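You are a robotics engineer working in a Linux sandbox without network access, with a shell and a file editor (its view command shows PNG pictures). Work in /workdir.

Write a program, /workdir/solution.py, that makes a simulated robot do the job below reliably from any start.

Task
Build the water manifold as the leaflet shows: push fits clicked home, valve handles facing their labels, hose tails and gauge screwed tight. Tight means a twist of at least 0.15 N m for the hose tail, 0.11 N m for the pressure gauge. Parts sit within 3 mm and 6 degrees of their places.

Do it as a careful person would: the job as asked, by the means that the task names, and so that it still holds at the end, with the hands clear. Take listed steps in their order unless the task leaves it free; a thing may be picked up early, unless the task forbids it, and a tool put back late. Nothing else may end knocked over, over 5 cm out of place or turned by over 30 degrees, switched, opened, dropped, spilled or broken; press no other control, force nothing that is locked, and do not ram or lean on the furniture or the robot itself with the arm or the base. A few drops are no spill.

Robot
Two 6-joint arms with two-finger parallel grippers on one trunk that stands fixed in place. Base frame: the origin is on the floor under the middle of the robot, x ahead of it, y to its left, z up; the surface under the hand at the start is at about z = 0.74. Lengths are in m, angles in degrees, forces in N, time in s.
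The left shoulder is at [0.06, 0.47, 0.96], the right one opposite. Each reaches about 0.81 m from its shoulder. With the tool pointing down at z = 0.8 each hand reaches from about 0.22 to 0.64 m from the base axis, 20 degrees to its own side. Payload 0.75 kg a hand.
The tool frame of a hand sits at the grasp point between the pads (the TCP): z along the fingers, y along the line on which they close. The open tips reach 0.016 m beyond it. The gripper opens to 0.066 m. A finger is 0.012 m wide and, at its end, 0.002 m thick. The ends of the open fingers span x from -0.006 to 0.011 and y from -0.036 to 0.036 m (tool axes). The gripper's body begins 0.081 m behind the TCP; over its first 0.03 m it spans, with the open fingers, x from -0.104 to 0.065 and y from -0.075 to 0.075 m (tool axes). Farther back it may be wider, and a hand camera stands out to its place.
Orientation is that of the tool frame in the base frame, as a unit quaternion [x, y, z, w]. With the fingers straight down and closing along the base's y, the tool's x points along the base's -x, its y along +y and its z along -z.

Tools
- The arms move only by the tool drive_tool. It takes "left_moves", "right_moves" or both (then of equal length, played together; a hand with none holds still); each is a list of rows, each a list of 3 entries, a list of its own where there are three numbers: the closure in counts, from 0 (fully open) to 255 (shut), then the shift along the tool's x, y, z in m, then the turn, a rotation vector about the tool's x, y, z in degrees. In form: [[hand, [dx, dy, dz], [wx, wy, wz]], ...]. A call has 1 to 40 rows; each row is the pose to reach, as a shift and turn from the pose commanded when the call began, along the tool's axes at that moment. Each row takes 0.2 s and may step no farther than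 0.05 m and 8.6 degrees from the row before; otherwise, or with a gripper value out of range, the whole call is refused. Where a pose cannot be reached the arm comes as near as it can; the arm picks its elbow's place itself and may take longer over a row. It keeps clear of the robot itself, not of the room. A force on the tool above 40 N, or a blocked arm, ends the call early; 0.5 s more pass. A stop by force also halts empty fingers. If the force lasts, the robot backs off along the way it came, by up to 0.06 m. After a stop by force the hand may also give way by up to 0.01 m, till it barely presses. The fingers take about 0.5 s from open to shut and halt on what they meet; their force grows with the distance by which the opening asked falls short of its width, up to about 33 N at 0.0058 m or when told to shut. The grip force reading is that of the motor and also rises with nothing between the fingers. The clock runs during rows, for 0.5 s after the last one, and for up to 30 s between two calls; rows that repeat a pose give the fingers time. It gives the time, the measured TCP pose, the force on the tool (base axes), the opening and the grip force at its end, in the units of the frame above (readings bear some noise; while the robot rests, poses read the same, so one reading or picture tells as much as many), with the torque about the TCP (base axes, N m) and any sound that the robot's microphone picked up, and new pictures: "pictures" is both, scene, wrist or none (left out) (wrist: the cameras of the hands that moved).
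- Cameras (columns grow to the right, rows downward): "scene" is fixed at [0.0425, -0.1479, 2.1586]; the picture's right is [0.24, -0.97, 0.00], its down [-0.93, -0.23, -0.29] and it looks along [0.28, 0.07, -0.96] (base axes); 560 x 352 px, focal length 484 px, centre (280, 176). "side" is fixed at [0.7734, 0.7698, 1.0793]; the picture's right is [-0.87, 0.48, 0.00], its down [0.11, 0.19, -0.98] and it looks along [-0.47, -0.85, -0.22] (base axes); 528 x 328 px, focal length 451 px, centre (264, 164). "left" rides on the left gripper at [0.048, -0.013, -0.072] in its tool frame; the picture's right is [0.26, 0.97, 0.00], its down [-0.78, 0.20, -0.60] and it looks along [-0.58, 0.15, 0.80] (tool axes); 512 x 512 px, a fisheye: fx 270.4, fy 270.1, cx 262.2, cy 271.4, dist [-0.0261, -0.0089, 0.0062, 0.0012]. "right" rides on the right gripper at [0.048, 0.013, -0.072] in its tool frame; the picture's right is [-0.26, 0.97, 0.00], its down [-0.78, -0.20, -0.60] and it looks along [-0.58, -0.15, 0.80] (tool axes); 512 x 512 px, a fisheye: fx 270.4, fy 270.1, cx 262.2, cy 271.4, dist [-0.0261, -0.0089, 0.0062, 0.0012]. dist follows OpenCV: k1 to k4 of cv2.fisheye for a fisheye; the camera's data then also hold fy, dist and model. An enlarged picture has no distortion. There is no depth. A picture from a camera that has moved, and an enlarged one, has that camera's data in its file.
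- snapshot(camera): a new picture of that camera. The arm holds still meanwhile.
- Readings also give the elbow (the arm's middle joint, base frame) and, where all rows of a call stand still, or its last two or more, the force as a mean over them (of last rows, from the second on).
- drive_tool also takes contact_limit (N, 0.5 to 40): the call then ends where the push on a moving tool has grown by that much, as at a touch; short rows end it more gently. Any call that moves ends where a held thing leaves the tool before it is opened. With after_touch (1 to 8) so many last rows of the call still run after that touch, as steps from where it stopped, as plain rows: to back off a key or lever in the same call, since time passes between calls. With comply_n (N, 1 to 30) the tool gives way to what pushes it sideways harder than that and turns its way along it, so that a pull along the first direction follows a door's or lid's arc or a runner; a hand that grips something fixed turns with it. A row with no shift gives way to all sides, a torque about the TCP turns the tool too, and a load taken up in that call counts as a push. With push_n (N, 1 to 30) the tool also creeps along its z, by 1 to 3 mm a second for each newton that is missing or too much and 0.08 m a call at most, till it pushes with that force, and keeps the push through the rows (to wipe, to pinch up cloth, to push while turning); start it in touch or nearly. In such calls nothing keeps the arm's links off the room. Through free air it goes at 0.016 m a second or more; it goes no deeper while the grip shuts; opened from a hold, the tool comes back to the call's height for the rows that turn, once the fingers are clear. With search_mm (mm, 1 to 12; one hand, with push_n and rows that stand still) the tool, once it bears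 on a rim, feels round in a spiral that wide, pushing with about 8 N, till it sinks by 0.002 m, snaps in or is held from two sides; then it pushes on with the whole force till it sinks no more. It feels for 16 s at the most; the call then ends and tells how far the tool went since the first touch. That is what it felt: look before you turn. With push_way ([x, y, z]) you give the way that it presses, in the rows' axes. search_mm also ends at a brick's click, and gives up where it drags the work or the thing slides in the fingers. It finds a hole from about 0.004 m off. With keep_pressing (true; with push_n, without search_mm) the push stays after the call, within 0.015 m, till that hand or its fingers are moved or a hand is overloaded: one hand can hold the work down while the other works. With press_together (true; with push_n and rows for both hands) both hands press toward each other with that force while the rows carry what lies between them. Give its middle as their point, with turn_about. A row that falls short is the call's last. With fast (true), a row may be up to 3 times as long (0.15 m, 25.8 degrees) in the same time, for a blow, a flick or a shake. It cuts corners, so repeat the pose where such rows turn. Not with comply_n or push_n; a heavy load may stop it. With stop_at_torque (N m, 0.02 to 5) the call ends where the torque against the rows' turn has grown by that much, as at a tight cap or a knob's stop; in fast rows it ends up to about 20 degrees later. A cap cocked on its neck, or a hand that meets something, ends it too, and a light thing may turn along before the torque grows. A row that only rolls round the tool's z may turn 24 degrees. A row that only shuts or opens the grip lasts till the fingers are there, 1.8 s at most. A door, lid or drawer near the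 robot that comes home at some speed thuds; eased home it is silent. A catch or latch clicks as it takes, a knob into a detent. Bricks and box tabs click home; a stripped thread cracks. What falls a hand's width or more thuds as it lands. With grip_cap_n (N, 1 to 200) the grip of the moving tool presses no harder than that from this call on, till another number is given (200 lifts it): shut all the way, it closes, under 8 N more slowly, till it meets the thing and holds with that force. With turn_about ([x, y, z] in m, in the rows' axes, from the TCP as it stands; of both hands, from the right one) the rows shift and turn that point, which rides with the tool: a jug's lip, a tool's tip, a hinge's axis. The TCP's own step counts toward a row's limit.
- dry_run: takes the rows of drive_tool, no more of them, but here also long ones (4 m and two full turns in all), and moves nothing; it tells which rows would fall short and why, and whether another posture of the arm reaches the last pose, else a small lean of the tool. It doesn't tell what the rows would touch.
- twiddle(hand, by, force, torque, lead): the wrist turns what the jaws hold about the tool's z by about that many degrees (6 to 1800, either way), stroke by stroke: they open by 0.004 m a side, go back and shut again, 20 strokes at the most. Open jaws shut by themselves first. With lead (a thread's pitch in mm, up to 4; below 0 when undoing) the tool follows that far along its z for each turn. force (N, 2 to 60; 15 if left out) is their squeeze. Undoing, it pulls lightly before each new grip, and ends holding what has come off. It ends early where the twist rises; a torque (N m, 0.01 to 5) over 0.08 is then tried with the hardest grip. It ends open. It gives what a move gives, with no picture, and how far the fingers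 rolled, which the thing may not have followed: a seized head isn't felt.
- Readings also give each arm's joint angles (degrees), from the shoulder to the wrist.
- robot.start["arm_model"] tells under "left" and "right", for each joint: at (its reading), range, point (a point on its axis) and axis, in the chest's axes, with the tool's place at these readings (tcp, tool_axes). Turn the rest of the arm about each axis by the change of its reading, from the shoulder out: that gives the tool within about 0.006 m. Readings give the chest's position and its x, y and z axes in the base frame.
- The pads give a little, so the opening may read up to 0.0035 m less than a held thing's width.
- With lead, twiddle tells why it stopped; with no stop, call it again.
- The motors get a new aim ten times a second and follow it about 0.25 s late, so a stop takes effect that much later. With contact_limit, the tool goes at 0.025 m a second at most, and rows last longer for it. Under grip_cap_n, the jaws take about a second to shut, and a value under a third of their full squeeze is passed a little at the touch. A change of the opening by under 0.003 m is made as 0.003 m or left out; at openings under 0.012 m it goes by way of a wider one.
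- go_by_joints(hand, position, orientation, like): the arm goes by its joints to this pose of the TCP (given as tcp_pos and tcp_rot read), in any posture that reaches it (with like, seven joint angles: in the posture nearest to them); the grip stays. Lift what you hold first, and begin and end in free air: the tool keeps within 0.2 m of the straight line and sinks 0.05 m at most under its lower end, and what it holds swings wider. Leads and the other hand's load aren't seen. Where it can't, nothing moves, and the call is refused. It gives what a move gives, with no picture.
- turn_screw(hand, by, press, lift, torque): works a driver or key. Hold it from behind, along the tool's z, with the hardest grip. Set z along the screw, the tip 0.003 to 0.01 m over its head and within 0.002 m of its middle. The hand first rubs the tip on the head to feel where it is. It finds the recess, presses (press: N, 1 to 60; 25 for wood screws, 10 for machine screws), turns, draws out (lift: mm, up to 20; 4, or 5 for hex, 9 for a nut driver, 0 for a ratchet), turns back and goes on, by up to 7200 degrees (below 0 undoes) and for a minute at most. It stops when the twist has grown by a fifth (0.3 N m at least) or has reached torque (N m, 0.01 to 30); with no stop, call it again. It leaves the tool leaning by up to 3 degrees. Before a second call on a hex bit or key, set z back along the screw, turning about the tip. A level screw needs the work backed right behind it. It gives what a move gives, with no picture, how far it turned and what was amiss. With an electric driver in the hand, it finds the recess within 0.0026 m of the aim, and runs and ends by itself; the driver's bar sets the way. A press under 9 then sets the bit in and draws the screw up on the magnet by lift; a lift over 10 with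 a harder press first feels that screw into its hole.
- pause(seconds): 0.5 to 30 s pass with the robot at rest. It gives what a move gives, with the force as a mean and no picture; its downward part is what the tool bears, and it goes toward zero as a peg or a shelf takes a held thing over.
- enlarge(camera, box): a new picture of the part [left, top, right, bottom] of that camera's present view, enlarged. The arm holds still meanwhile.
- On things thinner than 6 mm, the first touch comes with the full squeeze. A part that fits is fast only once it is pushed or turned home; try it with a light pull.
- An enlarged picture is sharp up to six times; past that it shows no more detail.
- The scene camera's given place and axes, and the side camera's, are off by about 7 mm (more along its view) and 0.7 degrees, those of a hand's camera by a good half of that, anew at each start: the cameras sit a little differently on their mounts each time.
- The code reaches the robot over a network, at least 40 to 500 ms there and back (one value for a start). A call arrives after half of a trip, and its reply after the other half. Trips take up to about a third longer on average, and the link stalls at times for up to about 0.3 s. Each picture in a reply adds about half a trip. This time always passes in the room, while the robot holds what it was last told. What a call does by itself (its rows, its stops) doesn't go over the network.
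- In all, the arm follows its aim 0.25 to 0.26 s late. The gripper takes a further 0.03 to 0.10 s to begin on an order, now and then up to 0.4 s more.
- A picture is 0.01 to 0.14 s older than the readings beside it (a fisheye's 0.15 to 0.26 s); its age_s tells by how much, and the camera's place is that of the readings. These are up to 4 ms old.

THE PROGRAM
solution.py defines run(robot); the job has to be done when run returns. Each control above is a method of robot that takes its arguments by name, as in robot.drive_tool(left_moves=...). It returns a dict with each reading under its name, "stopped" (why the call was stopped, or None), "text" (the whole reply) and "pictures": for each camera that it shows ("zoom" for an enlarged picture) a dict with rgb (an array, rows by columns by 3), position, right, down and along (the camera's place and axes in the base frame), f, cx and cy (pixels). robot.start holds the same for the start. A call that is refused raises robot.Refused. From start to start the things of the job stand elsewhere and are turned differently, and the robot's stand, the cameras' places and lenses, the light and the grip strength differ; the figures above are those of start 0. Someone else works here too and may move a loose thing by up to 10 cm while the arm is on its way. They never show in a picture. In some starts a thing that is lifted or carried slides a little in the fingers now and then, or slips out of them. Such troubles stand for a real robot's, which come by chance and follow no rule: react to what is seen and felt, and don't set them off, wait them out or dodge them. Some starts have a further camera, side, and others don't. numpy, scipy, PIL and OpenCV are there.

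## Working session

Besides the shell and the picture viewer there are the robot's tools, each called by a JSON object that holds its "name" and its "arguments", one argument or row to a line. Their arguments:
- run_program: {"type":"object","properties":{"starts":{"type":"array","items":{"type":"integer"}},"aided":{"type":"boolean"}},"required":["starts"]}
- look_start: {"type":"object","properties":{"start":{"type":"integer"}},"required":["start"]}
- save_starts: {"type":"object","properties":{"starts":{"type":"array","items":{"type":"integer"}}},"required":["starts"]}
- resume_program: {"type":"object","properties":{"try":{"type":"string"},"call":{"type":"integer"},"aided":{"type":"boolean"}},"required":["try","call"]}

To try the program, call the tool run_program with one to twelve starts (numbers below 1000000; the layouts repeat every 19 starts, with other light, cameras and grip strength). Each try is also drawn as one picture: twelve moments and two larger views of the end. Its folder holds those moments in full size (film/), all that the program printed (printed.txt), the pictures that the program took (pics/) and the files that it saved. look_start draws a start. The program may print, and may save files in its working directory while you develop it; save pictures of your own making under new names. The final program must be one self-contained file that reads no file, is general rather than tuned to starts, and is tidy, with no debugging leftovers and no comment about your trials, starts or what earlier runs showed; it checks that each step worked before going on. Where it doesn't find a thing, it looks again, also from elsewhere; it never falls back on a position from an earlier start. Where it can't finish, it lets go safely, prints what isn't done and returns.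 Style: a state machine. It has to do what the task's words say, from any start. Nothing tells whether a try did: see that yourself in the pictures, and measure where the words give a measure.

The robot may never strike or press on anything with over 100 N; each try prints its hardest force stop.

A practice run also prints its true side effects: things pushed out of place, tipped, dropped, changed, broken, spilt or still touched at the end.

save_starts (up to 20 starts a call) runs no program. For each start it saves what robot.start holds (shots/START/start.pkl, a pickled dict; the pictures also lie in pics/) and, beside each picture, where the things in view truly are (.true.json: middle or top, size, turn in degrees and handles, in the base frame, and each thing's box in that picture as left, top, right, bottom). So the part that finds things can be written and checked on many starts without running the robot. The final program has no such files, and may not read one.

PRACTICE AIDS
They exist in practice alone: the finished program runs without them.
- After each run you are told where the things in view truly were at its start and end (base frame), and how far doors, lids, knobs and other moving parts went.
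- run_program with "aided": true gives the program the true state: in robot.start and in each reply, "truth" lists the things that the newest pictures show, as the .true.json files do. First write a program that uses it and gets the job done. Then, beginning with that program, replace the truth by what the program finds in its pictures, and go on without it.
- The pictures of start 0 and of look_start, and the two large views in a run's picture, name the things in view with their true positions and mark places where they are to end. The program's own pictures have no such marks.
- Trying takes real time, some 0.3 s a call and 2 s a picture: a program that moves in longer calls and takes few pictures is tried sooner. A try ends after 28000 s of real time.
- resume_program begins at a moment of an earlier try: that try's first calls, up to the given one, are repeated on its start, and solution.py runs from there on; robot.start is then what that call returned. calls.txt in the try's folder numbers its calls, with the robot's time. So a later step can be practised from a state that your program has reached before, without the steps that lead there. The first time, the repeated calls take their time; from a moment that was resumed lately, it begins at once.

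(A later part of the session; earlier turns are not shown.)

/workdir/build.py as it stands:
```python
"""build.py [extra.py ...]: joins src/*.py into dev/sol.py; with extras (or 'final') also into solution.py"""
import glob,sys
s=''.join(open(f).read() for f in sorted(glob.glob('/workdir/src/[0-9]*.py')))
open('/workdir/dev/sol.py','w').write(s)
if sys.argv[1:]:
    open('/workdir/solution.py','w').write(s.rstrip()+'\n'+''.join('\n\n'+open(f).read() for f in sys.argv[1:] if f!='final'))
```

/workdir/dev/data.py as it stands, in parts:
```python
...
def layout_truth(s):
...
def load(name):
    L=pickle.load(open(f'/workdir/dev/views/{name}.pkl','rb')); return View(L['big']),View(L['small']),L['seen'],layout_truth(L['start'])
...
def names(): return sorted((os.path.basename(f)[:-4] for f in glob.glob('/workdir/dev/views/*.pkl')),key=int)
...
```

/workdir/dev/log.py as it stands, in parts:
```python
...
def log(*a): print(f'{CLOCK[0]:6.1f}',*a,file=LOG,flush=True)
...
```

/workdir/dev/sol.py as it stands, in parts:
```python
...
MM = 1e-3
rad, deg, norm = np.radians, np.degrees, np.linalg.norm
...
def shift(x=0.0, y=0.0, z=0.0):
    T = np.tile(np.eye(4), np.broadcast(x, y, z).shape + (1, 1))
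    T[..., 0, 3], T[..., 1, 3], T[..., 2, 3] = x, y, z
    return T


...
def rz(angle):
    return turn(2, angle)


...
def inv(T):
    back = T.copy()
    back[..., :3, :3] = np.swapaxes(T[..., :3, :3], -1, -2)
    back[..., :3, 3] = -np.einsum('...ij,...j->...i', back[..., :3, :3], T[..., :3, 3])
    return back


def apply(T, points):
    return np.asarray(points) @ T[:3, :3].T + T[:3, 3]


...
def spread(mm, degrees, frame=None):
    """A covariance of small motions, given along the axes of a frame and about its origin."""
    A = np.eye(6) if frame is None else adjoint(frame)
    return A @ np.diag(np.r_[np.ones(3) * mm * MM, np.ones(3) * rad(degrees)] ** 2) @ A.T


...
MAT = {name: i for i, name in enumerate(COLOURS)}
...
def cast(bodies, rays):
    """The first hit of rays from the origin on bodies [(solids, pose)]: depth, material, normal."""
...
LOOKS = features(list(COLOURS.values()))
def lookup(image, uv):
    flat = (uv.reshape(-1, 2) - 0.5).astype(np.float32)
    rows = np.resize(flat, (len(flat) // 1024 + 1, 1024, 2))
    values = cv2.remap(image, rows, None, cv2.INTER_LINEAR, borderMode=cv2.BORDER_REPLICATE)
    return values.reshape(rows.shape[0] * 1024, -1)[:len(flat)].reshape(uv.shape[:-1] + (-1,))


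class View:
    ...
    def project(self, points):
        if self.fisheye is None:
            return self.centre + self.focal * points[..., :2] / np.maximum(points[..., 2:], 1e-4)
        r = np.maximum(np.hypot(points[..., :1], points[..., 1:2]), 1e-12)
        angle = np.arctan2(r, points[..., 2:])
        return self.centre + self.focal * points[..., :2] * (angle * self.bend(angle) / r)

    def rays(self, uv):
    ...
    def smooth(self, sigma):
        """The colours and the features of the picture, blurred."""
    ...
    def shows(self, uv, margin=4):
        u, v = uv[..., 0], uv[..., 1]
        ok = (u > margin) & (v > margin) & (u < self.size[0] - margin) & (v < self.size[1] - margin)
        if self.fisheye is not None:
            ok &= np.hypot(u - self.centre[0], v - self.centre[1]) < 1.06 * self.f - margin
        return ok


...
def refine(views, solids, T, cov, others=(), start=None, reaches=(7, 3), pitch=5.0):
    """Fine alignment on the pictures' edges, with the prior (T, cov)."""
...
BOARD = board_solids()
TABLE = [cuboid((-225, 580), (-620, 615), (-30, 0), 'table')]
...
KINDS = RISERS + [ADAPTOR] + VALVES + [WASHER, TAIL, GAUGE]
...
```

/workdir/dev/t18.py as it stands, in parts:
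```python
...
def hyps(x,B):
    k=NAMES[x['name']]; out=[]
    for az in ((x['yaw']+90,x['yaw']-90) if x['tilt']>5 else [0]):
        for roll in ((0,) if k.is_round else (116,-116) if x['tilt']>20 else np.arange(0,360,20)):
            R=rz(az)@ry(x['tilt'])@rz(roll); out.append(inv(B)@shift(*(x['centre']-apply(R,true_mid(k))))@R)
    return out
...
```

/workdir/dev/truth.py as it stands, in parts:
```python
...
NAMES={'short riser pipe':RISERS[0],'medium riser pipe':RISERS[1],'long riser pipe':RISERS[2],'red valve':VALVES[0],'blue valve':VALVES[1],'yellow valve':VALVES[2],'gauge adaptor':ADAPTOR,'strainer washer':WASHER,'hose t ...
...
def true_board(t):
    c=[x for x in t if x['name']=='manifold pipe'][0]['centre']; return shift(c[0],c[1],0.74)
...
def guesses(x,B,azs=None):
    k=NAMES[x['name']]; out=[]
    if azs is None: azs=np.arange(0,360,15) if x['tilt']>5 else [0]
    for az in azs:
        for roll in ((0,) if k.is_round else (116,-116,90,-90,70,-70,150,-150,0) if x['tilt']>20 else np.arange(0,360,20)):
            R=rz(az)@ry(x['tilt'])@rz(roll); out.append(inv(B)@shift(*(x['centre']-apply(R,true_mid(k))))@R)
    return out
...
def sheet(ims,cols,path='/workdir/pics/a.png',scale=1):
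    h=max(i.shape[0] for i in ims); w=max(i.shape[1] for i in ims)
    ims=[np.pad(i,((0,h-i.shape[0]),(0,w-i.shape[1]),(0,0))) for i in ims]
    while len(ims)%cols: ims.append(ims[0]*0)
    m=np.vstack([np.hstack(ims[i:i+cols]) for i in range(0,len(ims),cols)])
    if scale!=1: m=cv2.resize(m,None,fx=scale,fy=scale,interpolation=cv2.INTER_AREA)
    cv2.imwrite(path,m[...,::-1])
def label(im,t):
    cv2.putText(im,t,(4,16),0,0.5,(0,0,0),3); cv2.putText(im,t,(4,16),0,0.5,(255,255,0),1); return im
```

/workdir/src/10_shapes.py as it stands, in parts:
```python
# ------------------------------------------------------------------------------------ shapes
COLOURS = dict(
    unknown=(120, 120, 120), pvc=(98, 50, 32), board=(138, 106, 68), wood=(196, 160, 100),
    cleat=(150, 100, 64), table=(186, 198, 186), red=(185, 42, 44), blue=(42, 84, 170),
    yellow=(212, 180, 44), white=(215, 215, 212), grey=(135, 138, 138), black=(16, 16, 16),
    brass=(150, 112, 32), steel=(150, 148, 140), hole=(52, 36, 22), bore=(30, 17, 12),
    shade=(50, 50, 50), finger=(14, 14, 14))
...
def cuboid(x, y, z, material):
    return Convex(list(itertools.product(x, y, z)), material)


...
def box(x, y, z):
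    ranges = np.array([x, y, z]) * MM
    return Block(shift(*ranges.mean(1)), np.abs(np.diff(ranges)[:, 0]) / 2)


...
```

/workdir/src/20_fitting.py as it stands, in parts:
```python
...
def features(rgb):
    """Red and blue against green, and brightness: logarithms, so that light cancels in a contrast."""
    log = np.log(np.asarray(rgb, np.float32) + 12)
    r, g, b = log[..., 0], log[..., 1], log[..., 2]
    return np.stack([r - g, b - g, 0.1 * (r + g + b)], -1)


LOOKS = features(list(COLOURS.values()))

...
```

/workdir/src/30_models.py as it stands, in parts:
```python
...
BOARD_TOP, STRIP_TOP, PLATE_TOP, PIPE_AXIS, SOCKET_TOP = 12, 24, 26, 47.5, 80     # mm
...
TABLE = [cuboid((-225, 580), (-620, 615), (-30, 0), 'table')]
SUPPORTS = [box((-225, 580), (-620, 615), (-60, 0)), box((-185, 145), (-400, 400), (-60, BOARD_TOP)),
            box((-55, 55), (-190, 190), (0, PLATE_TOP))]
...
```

View /workdir/pics/a.png

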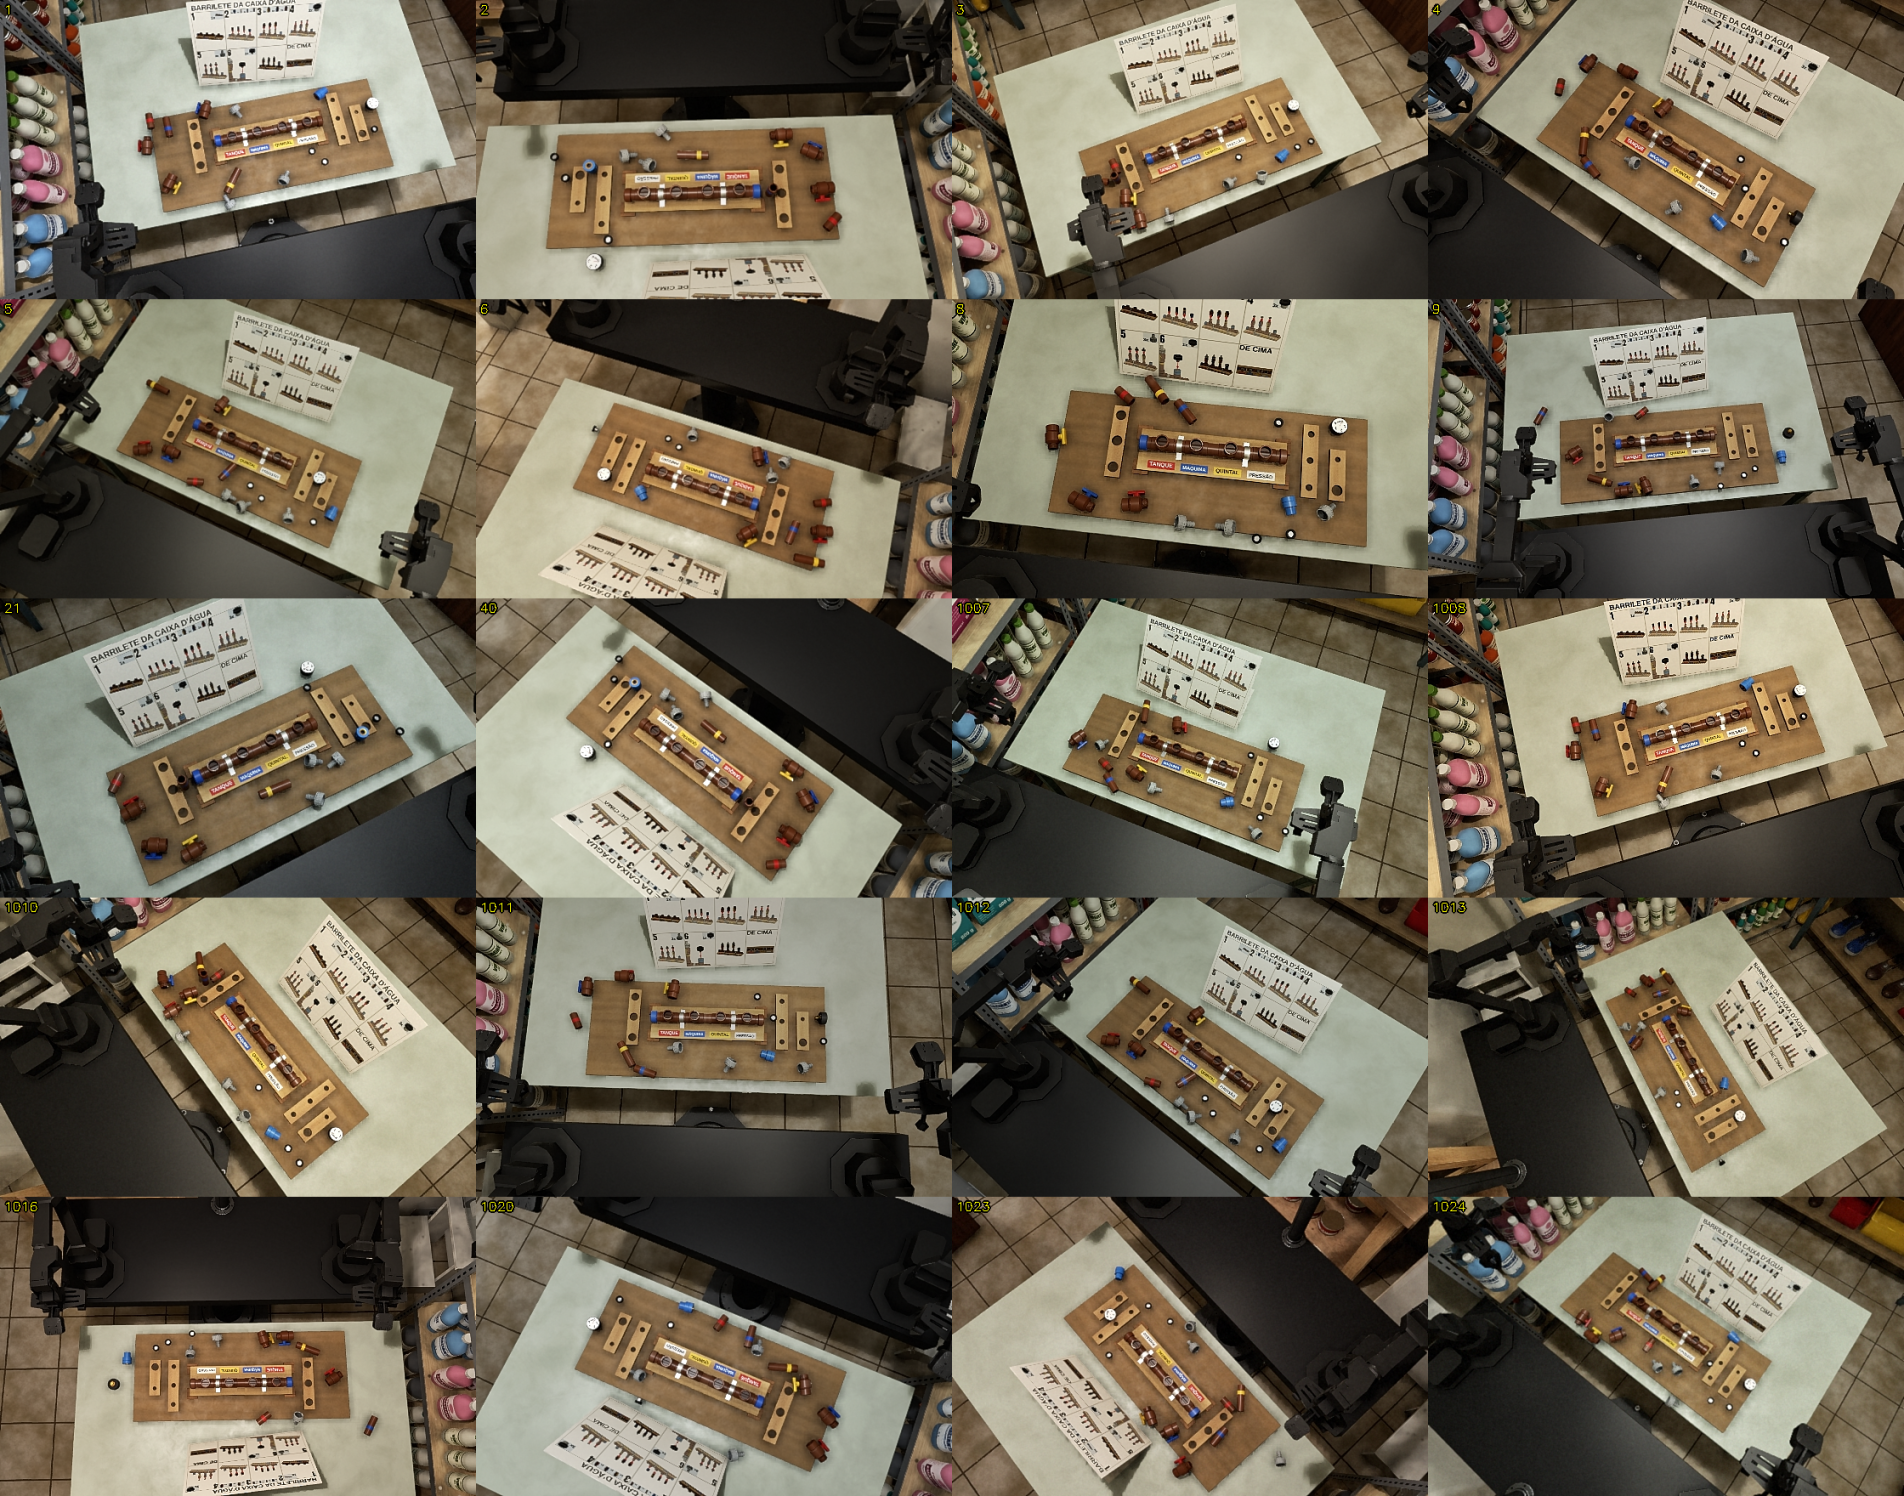

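```bash
cd /workdir/dev; python - <<'E'
from data import *
def rect(big,seen,px=0.0008,z=0.02):
    y,x=np.meshgrid(np.arange(0.56,-0.56,-px),np.arange(0.26,-0.24,-px))
    return lookup(big.rgb,big.project(apply(seen,np.stack([x,y,0*x+z],-1))))
sheet([rect(load(n)[0],load(n)[2]) for n in ('1023','5')],1)
E
```

```text
(no output)
```

View /workdir/pics/a.png

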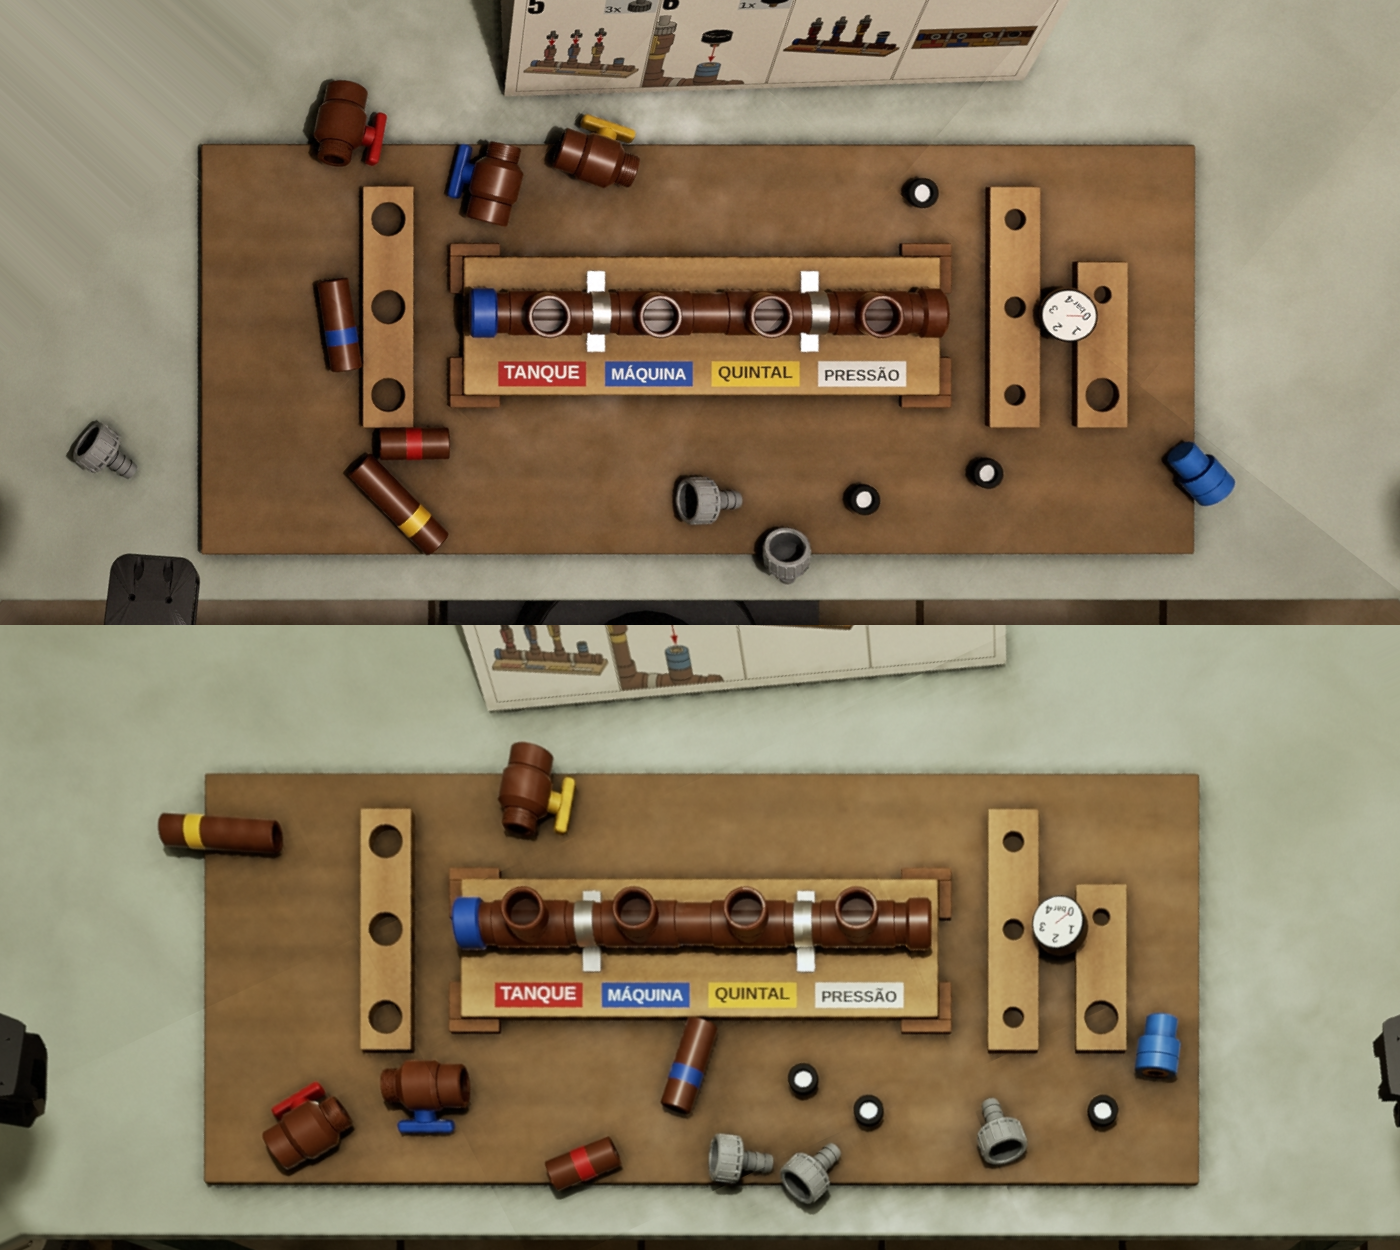

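```bash
cd /workdir && python build.py && cd dev && cat > t23.py <<'E'
"""true poses of the parts in each overhead view, and the pixels of each material"""
from data import *
import t18
out={}
for n in names():
    big,small,seen,tr=load(n); B=true_board(tr)
    seen=refine([big],BOARD,seen,spread(2,0.2),[(TABLE,seen)],pitch=6).T
    parts=[]
    for x in tr:
        if x['name'] in NAMES:
            k=NAMES[x['name']]; hs=t18.hyps(x,B)
            if not k.is_round: hs+=[h@rz(d) for h in hs for d in(-20,20)] if x['tilt']>20 else []
            fs=[refine([big],k.solids,seen@T,spread(1,3,shift(*k.middle)),[(BOARD,seen),(TABLE,seen)],pitch=3) for T in hs]
            f=max(fs,key=lambda f:f.share); parts.append((k.name,inv(seen)@f.T,f.share))
    v,u=np.mgrid[0:big.size[1]:2,0:big.size[0]:2]; uv=np.stack([u,v],-1).reshape(-1,2)+0.5; rays=big.rays(uv)
    own={k.name:k for k in KINDS}
    d0,m0,_=cast([(BOARD,seen),(TABLE,seen)],rays); d,m,nn=cast([(own[a].solids,seen@T) for a,T,_ in parts],rays)
    P=apply(inv(seen),rays*np.minimum(d0,9)[:,None]); inside=(np.abs(P[:,1])<0.5)&(P[:,0]<0.17)&(P[:,0]>-0.22)
    out[n]=dict(seen=seen,parts=parts,back=(m0*inside).reshape(u.shape).astype(np.uint8),front=(m*(d<d0)).reshape(u.shape).astype(np.uint8))
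    print(n,' '.join(f'{s:.2f}' for _,_,s in parts))
pickle.dump(out,open('labels.pkl','wb'))
E
time python t23.py
```

```text
1 0.97 0.93 0.88 0.96 0.83 0.51 0.90 0.82 0.30 0.85 0.76 0.22 0.86 0.72
2 0.95 0.94 0.94 0.94 0.78 0.80 0.77 0.82 0.88 0.81 0.73 0.23 0.95 0.77
3 0.95 0.94 0.96 0.75 0.62 0.69 0.78 0.16 0.30 0.39 0.59 0.32 0.88 0.73
4 0.90 0.98 0.97 0.95 0.84 0.92 0.85 0.86 0.84 0.93 0.84 0.57 0.96 0.70
5 0.96 0.94 0.96 0.76 0.79 0.16 0.89 0.81 0.25 0.77 0.78 0.22 0.74 0.66
6 0.59 0.86 0.90 0.90 0.83 0.29 0.94 0.89 0.89 0.89 0.75 0.81 0.97 0.71
8 0.96 0.86 0.97 0.94 0.85 0.18 0.97 0.86 0.75 0.03 0.82 0.92 0.95 0.76
9 0.98 0.92 0.94 0.97 0.78 0.22 0.97 0.82 0.78 0.91 0.79 0.21 0.94 0.91
21 0.95 0.90 0.92 0.89 0.87 0.70 0.80 0.82 0.82 0.93 0.82 0.19 0.92 0.81
40 0.87 0.92 0.89 0.84 0.83 0.73 0.58 0.85 0.87 0.89 0.76 0.15 0.98 0.81
1007 0.95 0.98 0.95 0.88 0.81 0.18 0.79 0.89 0.22 0.90 0.85 0.27 0.91 0.80
1008 0.92 0.98 0.96 0.91 0.87 0.52 0.94 0.84 0.43 0.84 0.74 0.19 0.95 0.77
1010 0.85 0.83 0.96 0.93 0.87 0.43 0.77 0.84 0.21 0.70 0.77 0.32 0.93 0.77
1011 0.96 0.96 0.91 0.96 0.80 0.88 0.87 0.91 0.81 0.92 0.83 0.61 0.98 0.76
1012 0.94 0.91 0.93 0.90 0.86 0.10 0.84 0.86 0.29 0.89 0.80 0.21 0.80 0.67
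1013 0.78 0.95 0.95 0.88 0.81 0.28 0.91 0.88 0.91 0.85 0.72 0.66 0.76 0.81
1016 0.99 0.95 0.94 0.94 0.85 0.25 0.94 0.82 0.92 0.86 0.91 0.15 0.86 0.94
1020 0.95 0.92 0.48 0.94 0.90 0.28 0.94 0.89 0.74 0.85 0.69 0.22 0.69 0.75
1023 0.90 0.90 0.87 0.80 0.33 0.70 0.85 0.94 0.24 0.87 0.84 0.22 0.97 0.68
1024 0.90 0.89 0.88 0.85 0.82 0.60 0.84 0.80 0.20 0.89 0.75 0.25 0.91 0.70
1026 0.99 0.98 0.96 0.86 0.84 0.21 0.88 0.84 0.25 0.85 0.83 0.19 0.96 0.85
real	0m28.822s
user	0m36.910s
sys	0m1.142s
```

```bash
cd /workdir/dev && python - <<'E'
s=open('t23.py').read()
s=s.replace("f=max(fs,key=lambda f:f.share); parts","""f=max(fs,key=lambda f:f.share)
            if f.share<0.6:
                fs+=[refine([big],k.solids,seen@T,spread(1,5,shift(*k.middle)),[(BOARD,seen),(TABLE,seen)],pitch=3) for T in guesses(x,B)[::1 if k.is_round else 2]]
                f=max(fs,key=lambda f:f.share)
            parts""").replace("key=lambda f:f.share)\n            parts.append","key=lambda f:f.share)\n            parts.append")
open('t23.py','w').write(s)
E
time python t23.py | awk '{m=1; for(i=2;i<=NF;i++) if($i<m) m=$i; printf "%s:%s ", $1, m}'; cat > t24.py <<'E'
from data import *
Lb=pickle.load(open('labels.pkl','rb')); nm=list(MAT)
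rows={}
for n in names():
    big=load(n)[0]; F=big.smooth(0.8)[1][::2,::2]; L=Lb[n]
    lab=np.where(L['front']>0,L['front'],L['back']+32).astype(np.uint8); k=np.ones((3,3),np.uint8)
    pure=cv2.erode(lab,k)==cv2.dilate(lab,k)
    ref=np.median(F[pure&(lab==32+MAT['board'])],0); rows.setdefault('REF',[]).append((ref,ref*0))
    for c in np.unique(lab):
        f=F[pure&(lab==c)]
        if c%32 and len(f)>8: rows.setdefault(('b ' if c>=32 else 'f ')+nm[c%32],[]).append((np.median(f,0)-ref,f.std(0)))
for k,v in rows.items():
    v=np.array(v); print(f'{k:10}',len(v),v[:,0].mean(0),'between',v[:,0].std(0),'within',v[:,1].mean(0), 'LOOK',(LOOKS[MAT[k[2:]]]-LOOKS[MAT['board']]) if k!='REF' else '')
E
python t24.py
```

```text
1:0.58 2:0.73 3:0.23 4:0.70 5:0.66 6:0.71 8:0.72 9:0.78 21:0.70 40:0.59 1007:0.79 1008:0.65 1010:0.55 1011:0.61 1012:0.67 1013:0.66 1016:0.82 1020:0.61 1023:0.68 1024:0.60 1026:0.82 REF        21 [ 0.24 -0.38  1.41] between [0.03 0.04 0.03] within [0. 0. 0.] LOOK 
f pvc      21 [ 0.35 -0.1  -0.2 ] between [0.04 0.05 0.02] within [0.13 0.15 0.12] LOOK [ 0.33  0.05 -0.16]
f red      21 [ 1.09  0.25 -0.15] between [0.18 0.01 0.05] within [0.23 0.04 0.11] LOOK [ 1.05  0.43 -0.09]
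f blue     21 [-0.78  0.83 -0.03] between [0.05 0.06 0.05] within [0.17 0.16 0.12] LOOK [-0.82  1.03 -0.04]
f yellow   21 [-0.07 -0.68  0.07] between [0.03 0.13 0.02] within [0.06 0.19 0.09] LOOK [-0.09 -0.84  0.05]
f white    21 [-0.23  0.36  0.24] between [0.02 0.02 0.03] within [0.01 0.01 0.04] LOOK [-0.24  0.38  0.21]
f grey     21 [-0.23  0.32  0.1 ] between [0.01 0.01 0.01] within [0.01 0.02 0.07] LOOK [-0.26  0.39  0.08]
f black    21 [-0.19  0.28 -0.33] between [0.01 0.02 0.04] within [0.09 0.1  0.09] LOOK [-0.24  0.39 -0.42]
f bore     19 [ 0.06  0.31 -0.59] between [0.21 0.06 0.06] within [0.16 0.08 0.05] LOOK [ 0.13  0.2  -0.39]
f shade    21 [-0.24  0.32 -0.3 ] between [0.01 0.02 0.15] within [0.02 0.03 0.18] LOOK [-0.24  0.39 -0.18]
b pvc      21 [ 0.28 -0.04 -0.19] between [0.02 0.03 0.02] within [0.18 0.19 0.14] LOOK [ 0.33  0.05 -0.16]
b board    21 [0. 0. 0.] between [0. 0. 0.] within [0.02 0.03 0.06] LOOK [0. 0. 0.]
b wood     21 [-0.03 -0.03  0.09] between [0.01 0.01 0.01] within [0.06 0.07 0.12] LOOK [-0.05 -0.04  0.1 ]
b table    21 [-0.25  0.27  0.15] between [0.01 0.01 0.01] within [0.01 0.02 0.05] LOOK [-0.3   0.33  0.18]
b red      21 [0.42 0.31 0.03] between [0.07 0.01 0.02] within [0.39 0.03 0.1 ] LOOK [ 1.05  0.43 -0.09]
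b blue     21 [-0.61  0.89  0.01] between [0.03 0.04 0.01] within [0.19 0.21 0.1 ] LOOK [-0.82  1.03 -0.04]
b yellow   21 [-0.12 -0.42  0.12] between [0.02 0.06 0.01] within [0.02 0.09 0.08] LOOK [-0.09 -0.84  0.05]
b white    21 [-0.23  0.34  0.22] between [0.02 0.02 0.02] within [0.01 0.01 0.07] LOOK [-0.24  0.38  0.21]
b steel    21 [-0.19  0.26  0.09] between [0.01 0.01 0.02] within [0.06 0.09 0.13] LOOK [-0.23  0.34  0.1 ]
b hole     21 [ 0.    0.05 -0.18] between [0.01 0.01 0.01] within [0.04 0.06 0.1 ] LOOK [ 0.05  0.04 -0.26]
b bore     21 [ 0.03  0.29 -0.33] between [0.12 0.02 0.21] within [0.12 0.04 0.18] LOOK [ 0.13  0.2  -0.39]
f brass    5 [ 0.05 -0.34 -0.12] between [0.07 0.07 0.15] within [0.08 0.15 0.12] LOOK [ 0.03 -0.65 -0.05]
f steel    3 [-0.22  0.3   0.15] between [0.02 0.02 0.06] within [0.01 0.04 0.08] LOOK [-0.23  0.34  0.1 ]
real	1m7.578s
user	1m16.334s
sys	0m1.930s
```

```bash
cd /workdir && python - <<'E'
s=open('src/10_shapes.py').read()
a=s.index('COLOURS = dict('); b=s.index('MAT = {')
s=s[:a]+'''COLOURS = dict(     # red, green, blue, and how far the hue and the brightness vary
    unknown=(120, 120, 120, 0.01, 0.01), finger=(14, 14, 14, 0.01, 0.01),
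    table=(175, 177, 157, 0.022, 0.05), board=(138, 106, 68, 0.04, 0.07), wood=(188, 148, 94, 0.05, 0.08),
    cleat=(140, 88, 52, 0.08, 0.1), hole=(70, 53, 34, 0.07, 0.12), pvc=(90, 46, 26, 0.17, 0.15),
    bore=(26, 16, 12, 0.15, 0.15), red=(165, 35, 32, 0.3, 0.15), blue=(46, 90, 155, 0.22, 0.16),
    yellow=(209, 175, 50, 0.2, 0.13), white=(230, 229, 224, 0.05, 0.07), grey=(140, 139, 131, 0.03, 0.1),
    shade=(48, 48, 44, 0.06, 0.2), black=(20, 19, 17, 0.1, 0.13), brass=(130, 96, 32, 0.15, 0.15),
    steel=(155, 152, 140, 0.06, 0.14))
'''+s[b:]
open('src/10_shapes.py','w').write(s)
s=open('src/20_fitting.py').read()
s=s.replace("LOOKS = features(list(COLOURS.values()))","LOOKS = features([colour[:3] for colour in COLOURS.values()])")
open('src/20_fitting.py','w').write(s)
E
python build.py; cd dev; python - <<'E'
from data import *
Lb=pickle.load(open('labels.pkl','rb'))
def rect(big,seen,box,px=0.00025,z=0.02):
    y,x=np.meshgrid(np.arange(box[3],box[2],-px),np.arange(box[1],box[0],-px))
    return lookup(big.rgb,big.project(apply(seen,np.stack([x,y,0*x+z],-1))))
ims=[]
for n in ('2','1011','6'):
    big=load(n)[0]; ims.append(rect(big,Lb[n]['seen'],(-0.075,0.075,0.06,0.22),z=0.021))
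sheet(ims,3)
E
```

```text
(no output)
```

View /workdir/pics/a.png

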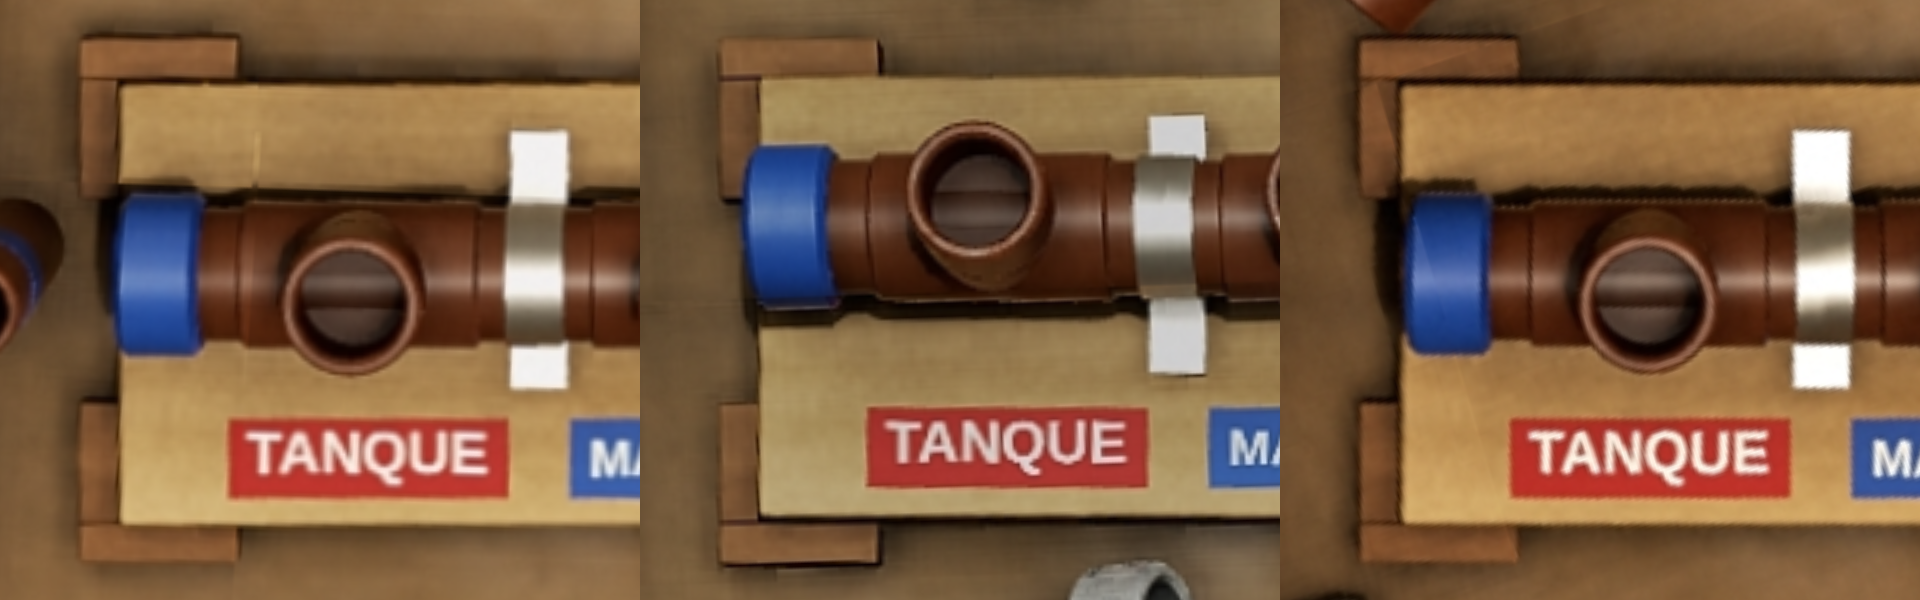

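```bash
cd /workdir/dev; python - <<'E'
from data import *
for s in range(19):
    tr=layout_truth(s); B=true_board(tr)
    print(s,B[:2,3],[(apply(inv(B),x['centre']).round(3).tolist(),x['size'],x['yaw'],x['tilt'],x['foot_top_z']) for x in tr if 'leaflet' in x['name']], set(x['name'] for x in tr)-set(NAMES)-{'manifold pipe','manifold work board','water manifold leaflet'})
Lb=pickle.load(open('labels.pkl','rb'))
def rect(big,seen,px=0.0016):
    y,s=np.meshgrid(np.arange(0.4,-0.4,-px),np.arange(0.36,-0.06,-px))
    P=np.stack([0.2+np.where(s>0,s*np.sin(rad(28)),s),y,np.maximum(s,0)*np.cos(rad(28))],-1)
    return lookup(big.rgb,big.project(apply(seen,P)))
sheet([label(rect(load(n)[1],Lb[n]['seen']),n) for n in names()[:12]],3)
E
grep -h -o "leaflet[^;]*" ../runs/*/printed.txt | head
```

```text
0 [ 0.47 -0.04] [] set()
1 [0.52 0.01] [] set()
2 [ 0.47 -0.04] [] set()
3 [0.52 0.11] [] set()
4 [0.52 0.01] [] set()
5 [0.47 0.06] [] set()
6 [0.52 0.11] [] set()
7 [0.52 0.01] [] set()
8 [0.47 0.01] [] set()
9 [0.47 0.06] [] set()
10 [0.52 0.06] [] set()
11 [ 0.47 -0.04] [] set()
12 [ 0.52 -0.09] [] set()
13 [0.52 0.01] [] set()
14 [0.52 0.01] [] set()
15 [0.52 0.01] [] set()
16 [0.47 0.06] [] set()
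17 [0.52 0.01] [] set()
18 [0.52 0.01] [] set()
```

View /workdir/pics/a.png

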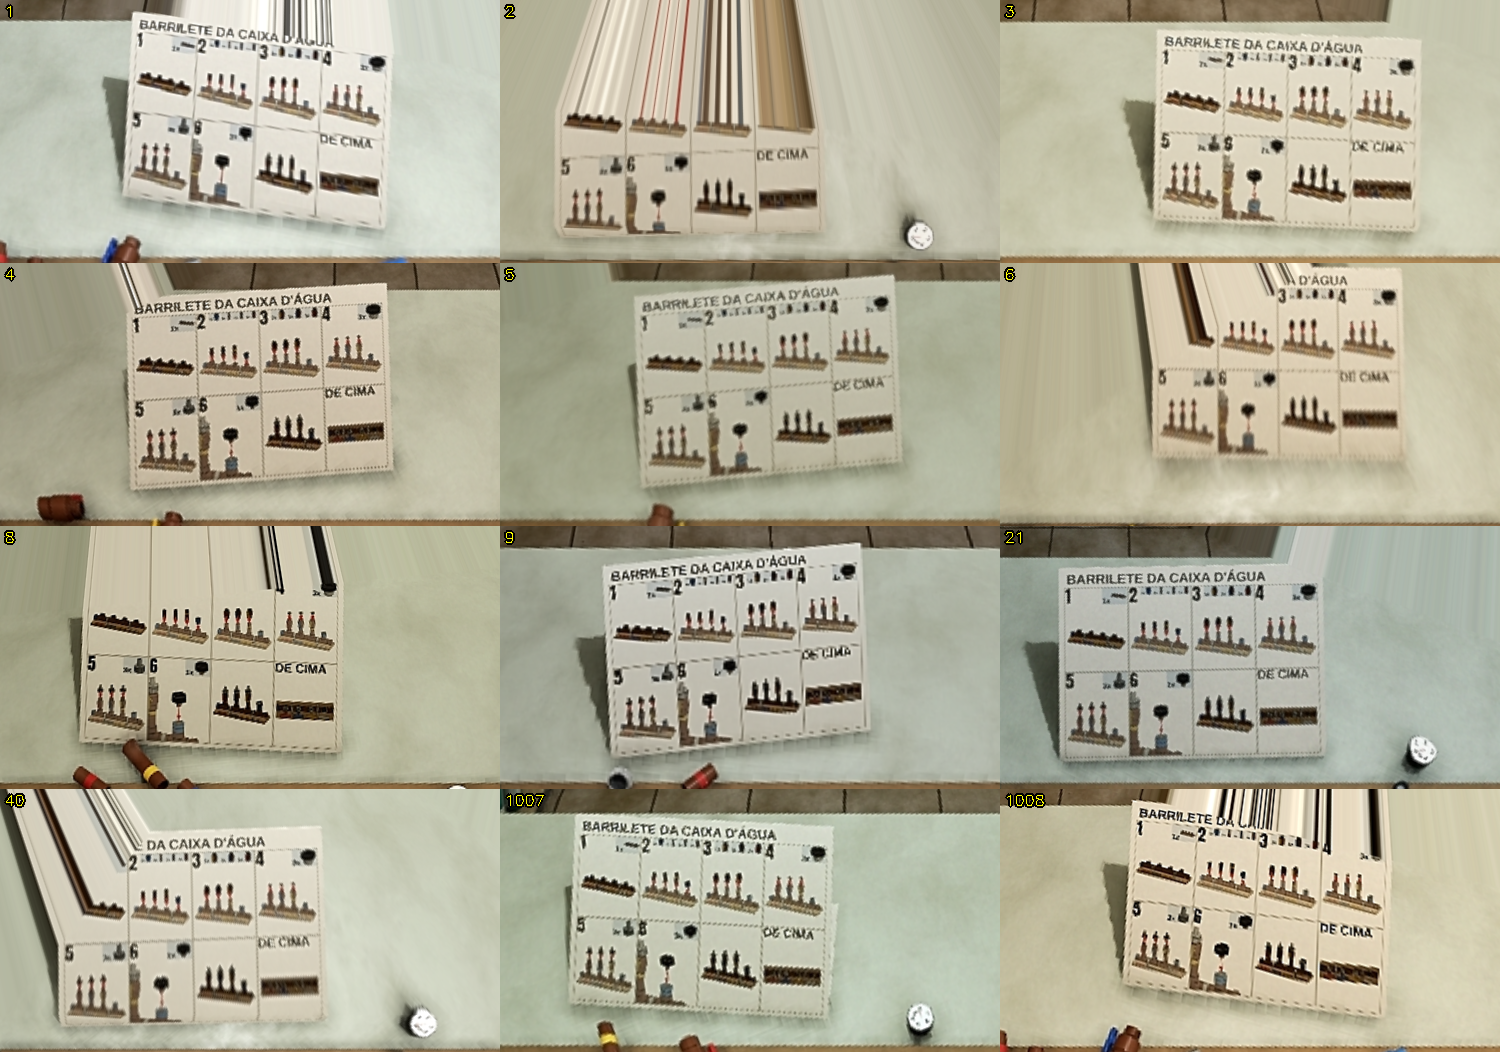

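```bash
cd /workdir && python - <<'E'
s=open('src/10_shapes.py').read()
s=s.replace("    steel=(155, 152, 140, 0.06, 0.14))","    steel=(155, 152, 140, 0.06, 0.14), paper=(186, 178, 160, 0.025, 0.06))")
open('src/10_shapes.py','w').write(s)
s=open('src/30_models.py').read()
s=s.replace("""SUPPORTS = [box((-225""","""CLEATS = [((x * x0, x * x1), (y * y0, y * y1), (0, 22)) for x in (-1, 1) for y in (-1, 1)
          for x0, x1, y0, y1 in ((55, 66, 160, 201), (25, 55, 190, 201))]
TRIM = [cuboid(*cleat, 'cleat') for cleat in CLEATS]
TRIM += [cuboid((-20, 44), (y - 7, y + 7), (PLATE_TOP, PLATE_TOP + 1), 'white') for y in (-85, 85)]
LEAFLET = (0, 2), (-212, 212), (0, 302)     # about the middle of its foot, before it leans back
LEAFLET_LEAN = 28
SUPPORTS = [box((-225""")
open('src/30_models.py','w').write(s)
E
cat >> src/60_survey.py <<'E'
# ------------------------------------------------------------------------- finding loose parts
def likelihood(looks, material):
    """The logarithm of how likely pixels are to show a material, lit or in shadow."""
    *rgb, hue, brightness = list(COLOURS.values())[material]
    best = np.float32(1)
    for light, rarity in ((1, 0), (0.7, 0.7), (0.45, 1.4), (0.28, 2)):
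        widths = np.array([hue + 0.05 * (1 - light)] * 2 + [brightness], np.float32)
        d = (looks - features(np.multiply(rgb, light))) / widths
        best = np.maximum(best, -0.5 * np.einsum('...k,...k', d, d) - np.log(widths.prod()) - np.float32(rarity))
    return best


class Evidence:
    """For each pixel of a view and each material: does it show that rather than the known bodies (-1 to 1)?"""

    def __init__(self, view, seen, bodies):
        self.view, self.seen = view, seen
        self.step = max(1, int(2.2 * MM * view.f / abs(inv(seen)[2, 3])))
        rows, columns = np.mgrid[:view.size[1]:self.step, :view.size[0]:self.step]
        uv = np.stack([columns, rows], -1) + 0.5
        self.rays = view.rays(uv)
        depth, behind, _ = cast(bodies, self.rays.reshape(-1, 3))
        behind = behind.reshape(rows.shape)
        looks = view.smooth(0.8)[1][rows, columns]
        plain = (behind == MAT['board']) & view.shows(uv)
        self.looks = looks + LOOKS[MAT['board']] - np.median(looks[plain], 0) if plain.any() else looks
        self.points = apply(inv(seen), self.rays * np.minimum(depth, 9).reshape(rows.shape + (1,)))
        likely = np.array([likelihood(self.looks, material) for material in MAT.values()])
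        known = np.ones(rows.shape, np.float32)
        for material in np.unique(behind):
            near = cv2.dilate((behind == material).astype(np.uint8), np.ones((3, 3), np.uint8))
            known = np.maximum(known, near * likely[material])
        self.open = view.shows(uv) & ~np.isin(behind, [MAT[m] for m in ('unknown', 'finger', 'paper')])
        self.gain = np.where(self.open, np.tanh((likely - known) / 2) - 0.15, -0.15).astype(np.float32)
E
python build.py; cd dev; python - <<'E'
from data import *
import time
Lb=pickle.load(open('labels.pkl','rb')); ims=[]
for n in ('1023','8'):
    big=load(n)[0]; seen=Lb[n]['seen']; t=time.time(); E=Evidence(big,seen,[(BOARD+TRIM+TABLE,seen)]); print(time.time()-t,E.gain.shape)
    ms=[MAT[m] for m in 'pvc red blue yellow white grey black brass paper'.split()]
    col=np.array([(160,80,40),(255,0,0),(0,80,255),(255,255,0),(255,255,255),(0,255,0),(255,0,255),(255,150,0),(0,200,200)])
    g=E.gain[ms]; ims+=[big.rgb[::E.step,::E.step].copy(),(col[g.argmax(0)]*np.clip(g.max(0),0,1)[...,None]).astype(np.uint8)]
sheet(ims,2)
E
```

```text
1.5144753456115723 (19, 595, 688)
0.7313923835754395 (19, 390, 710)
```

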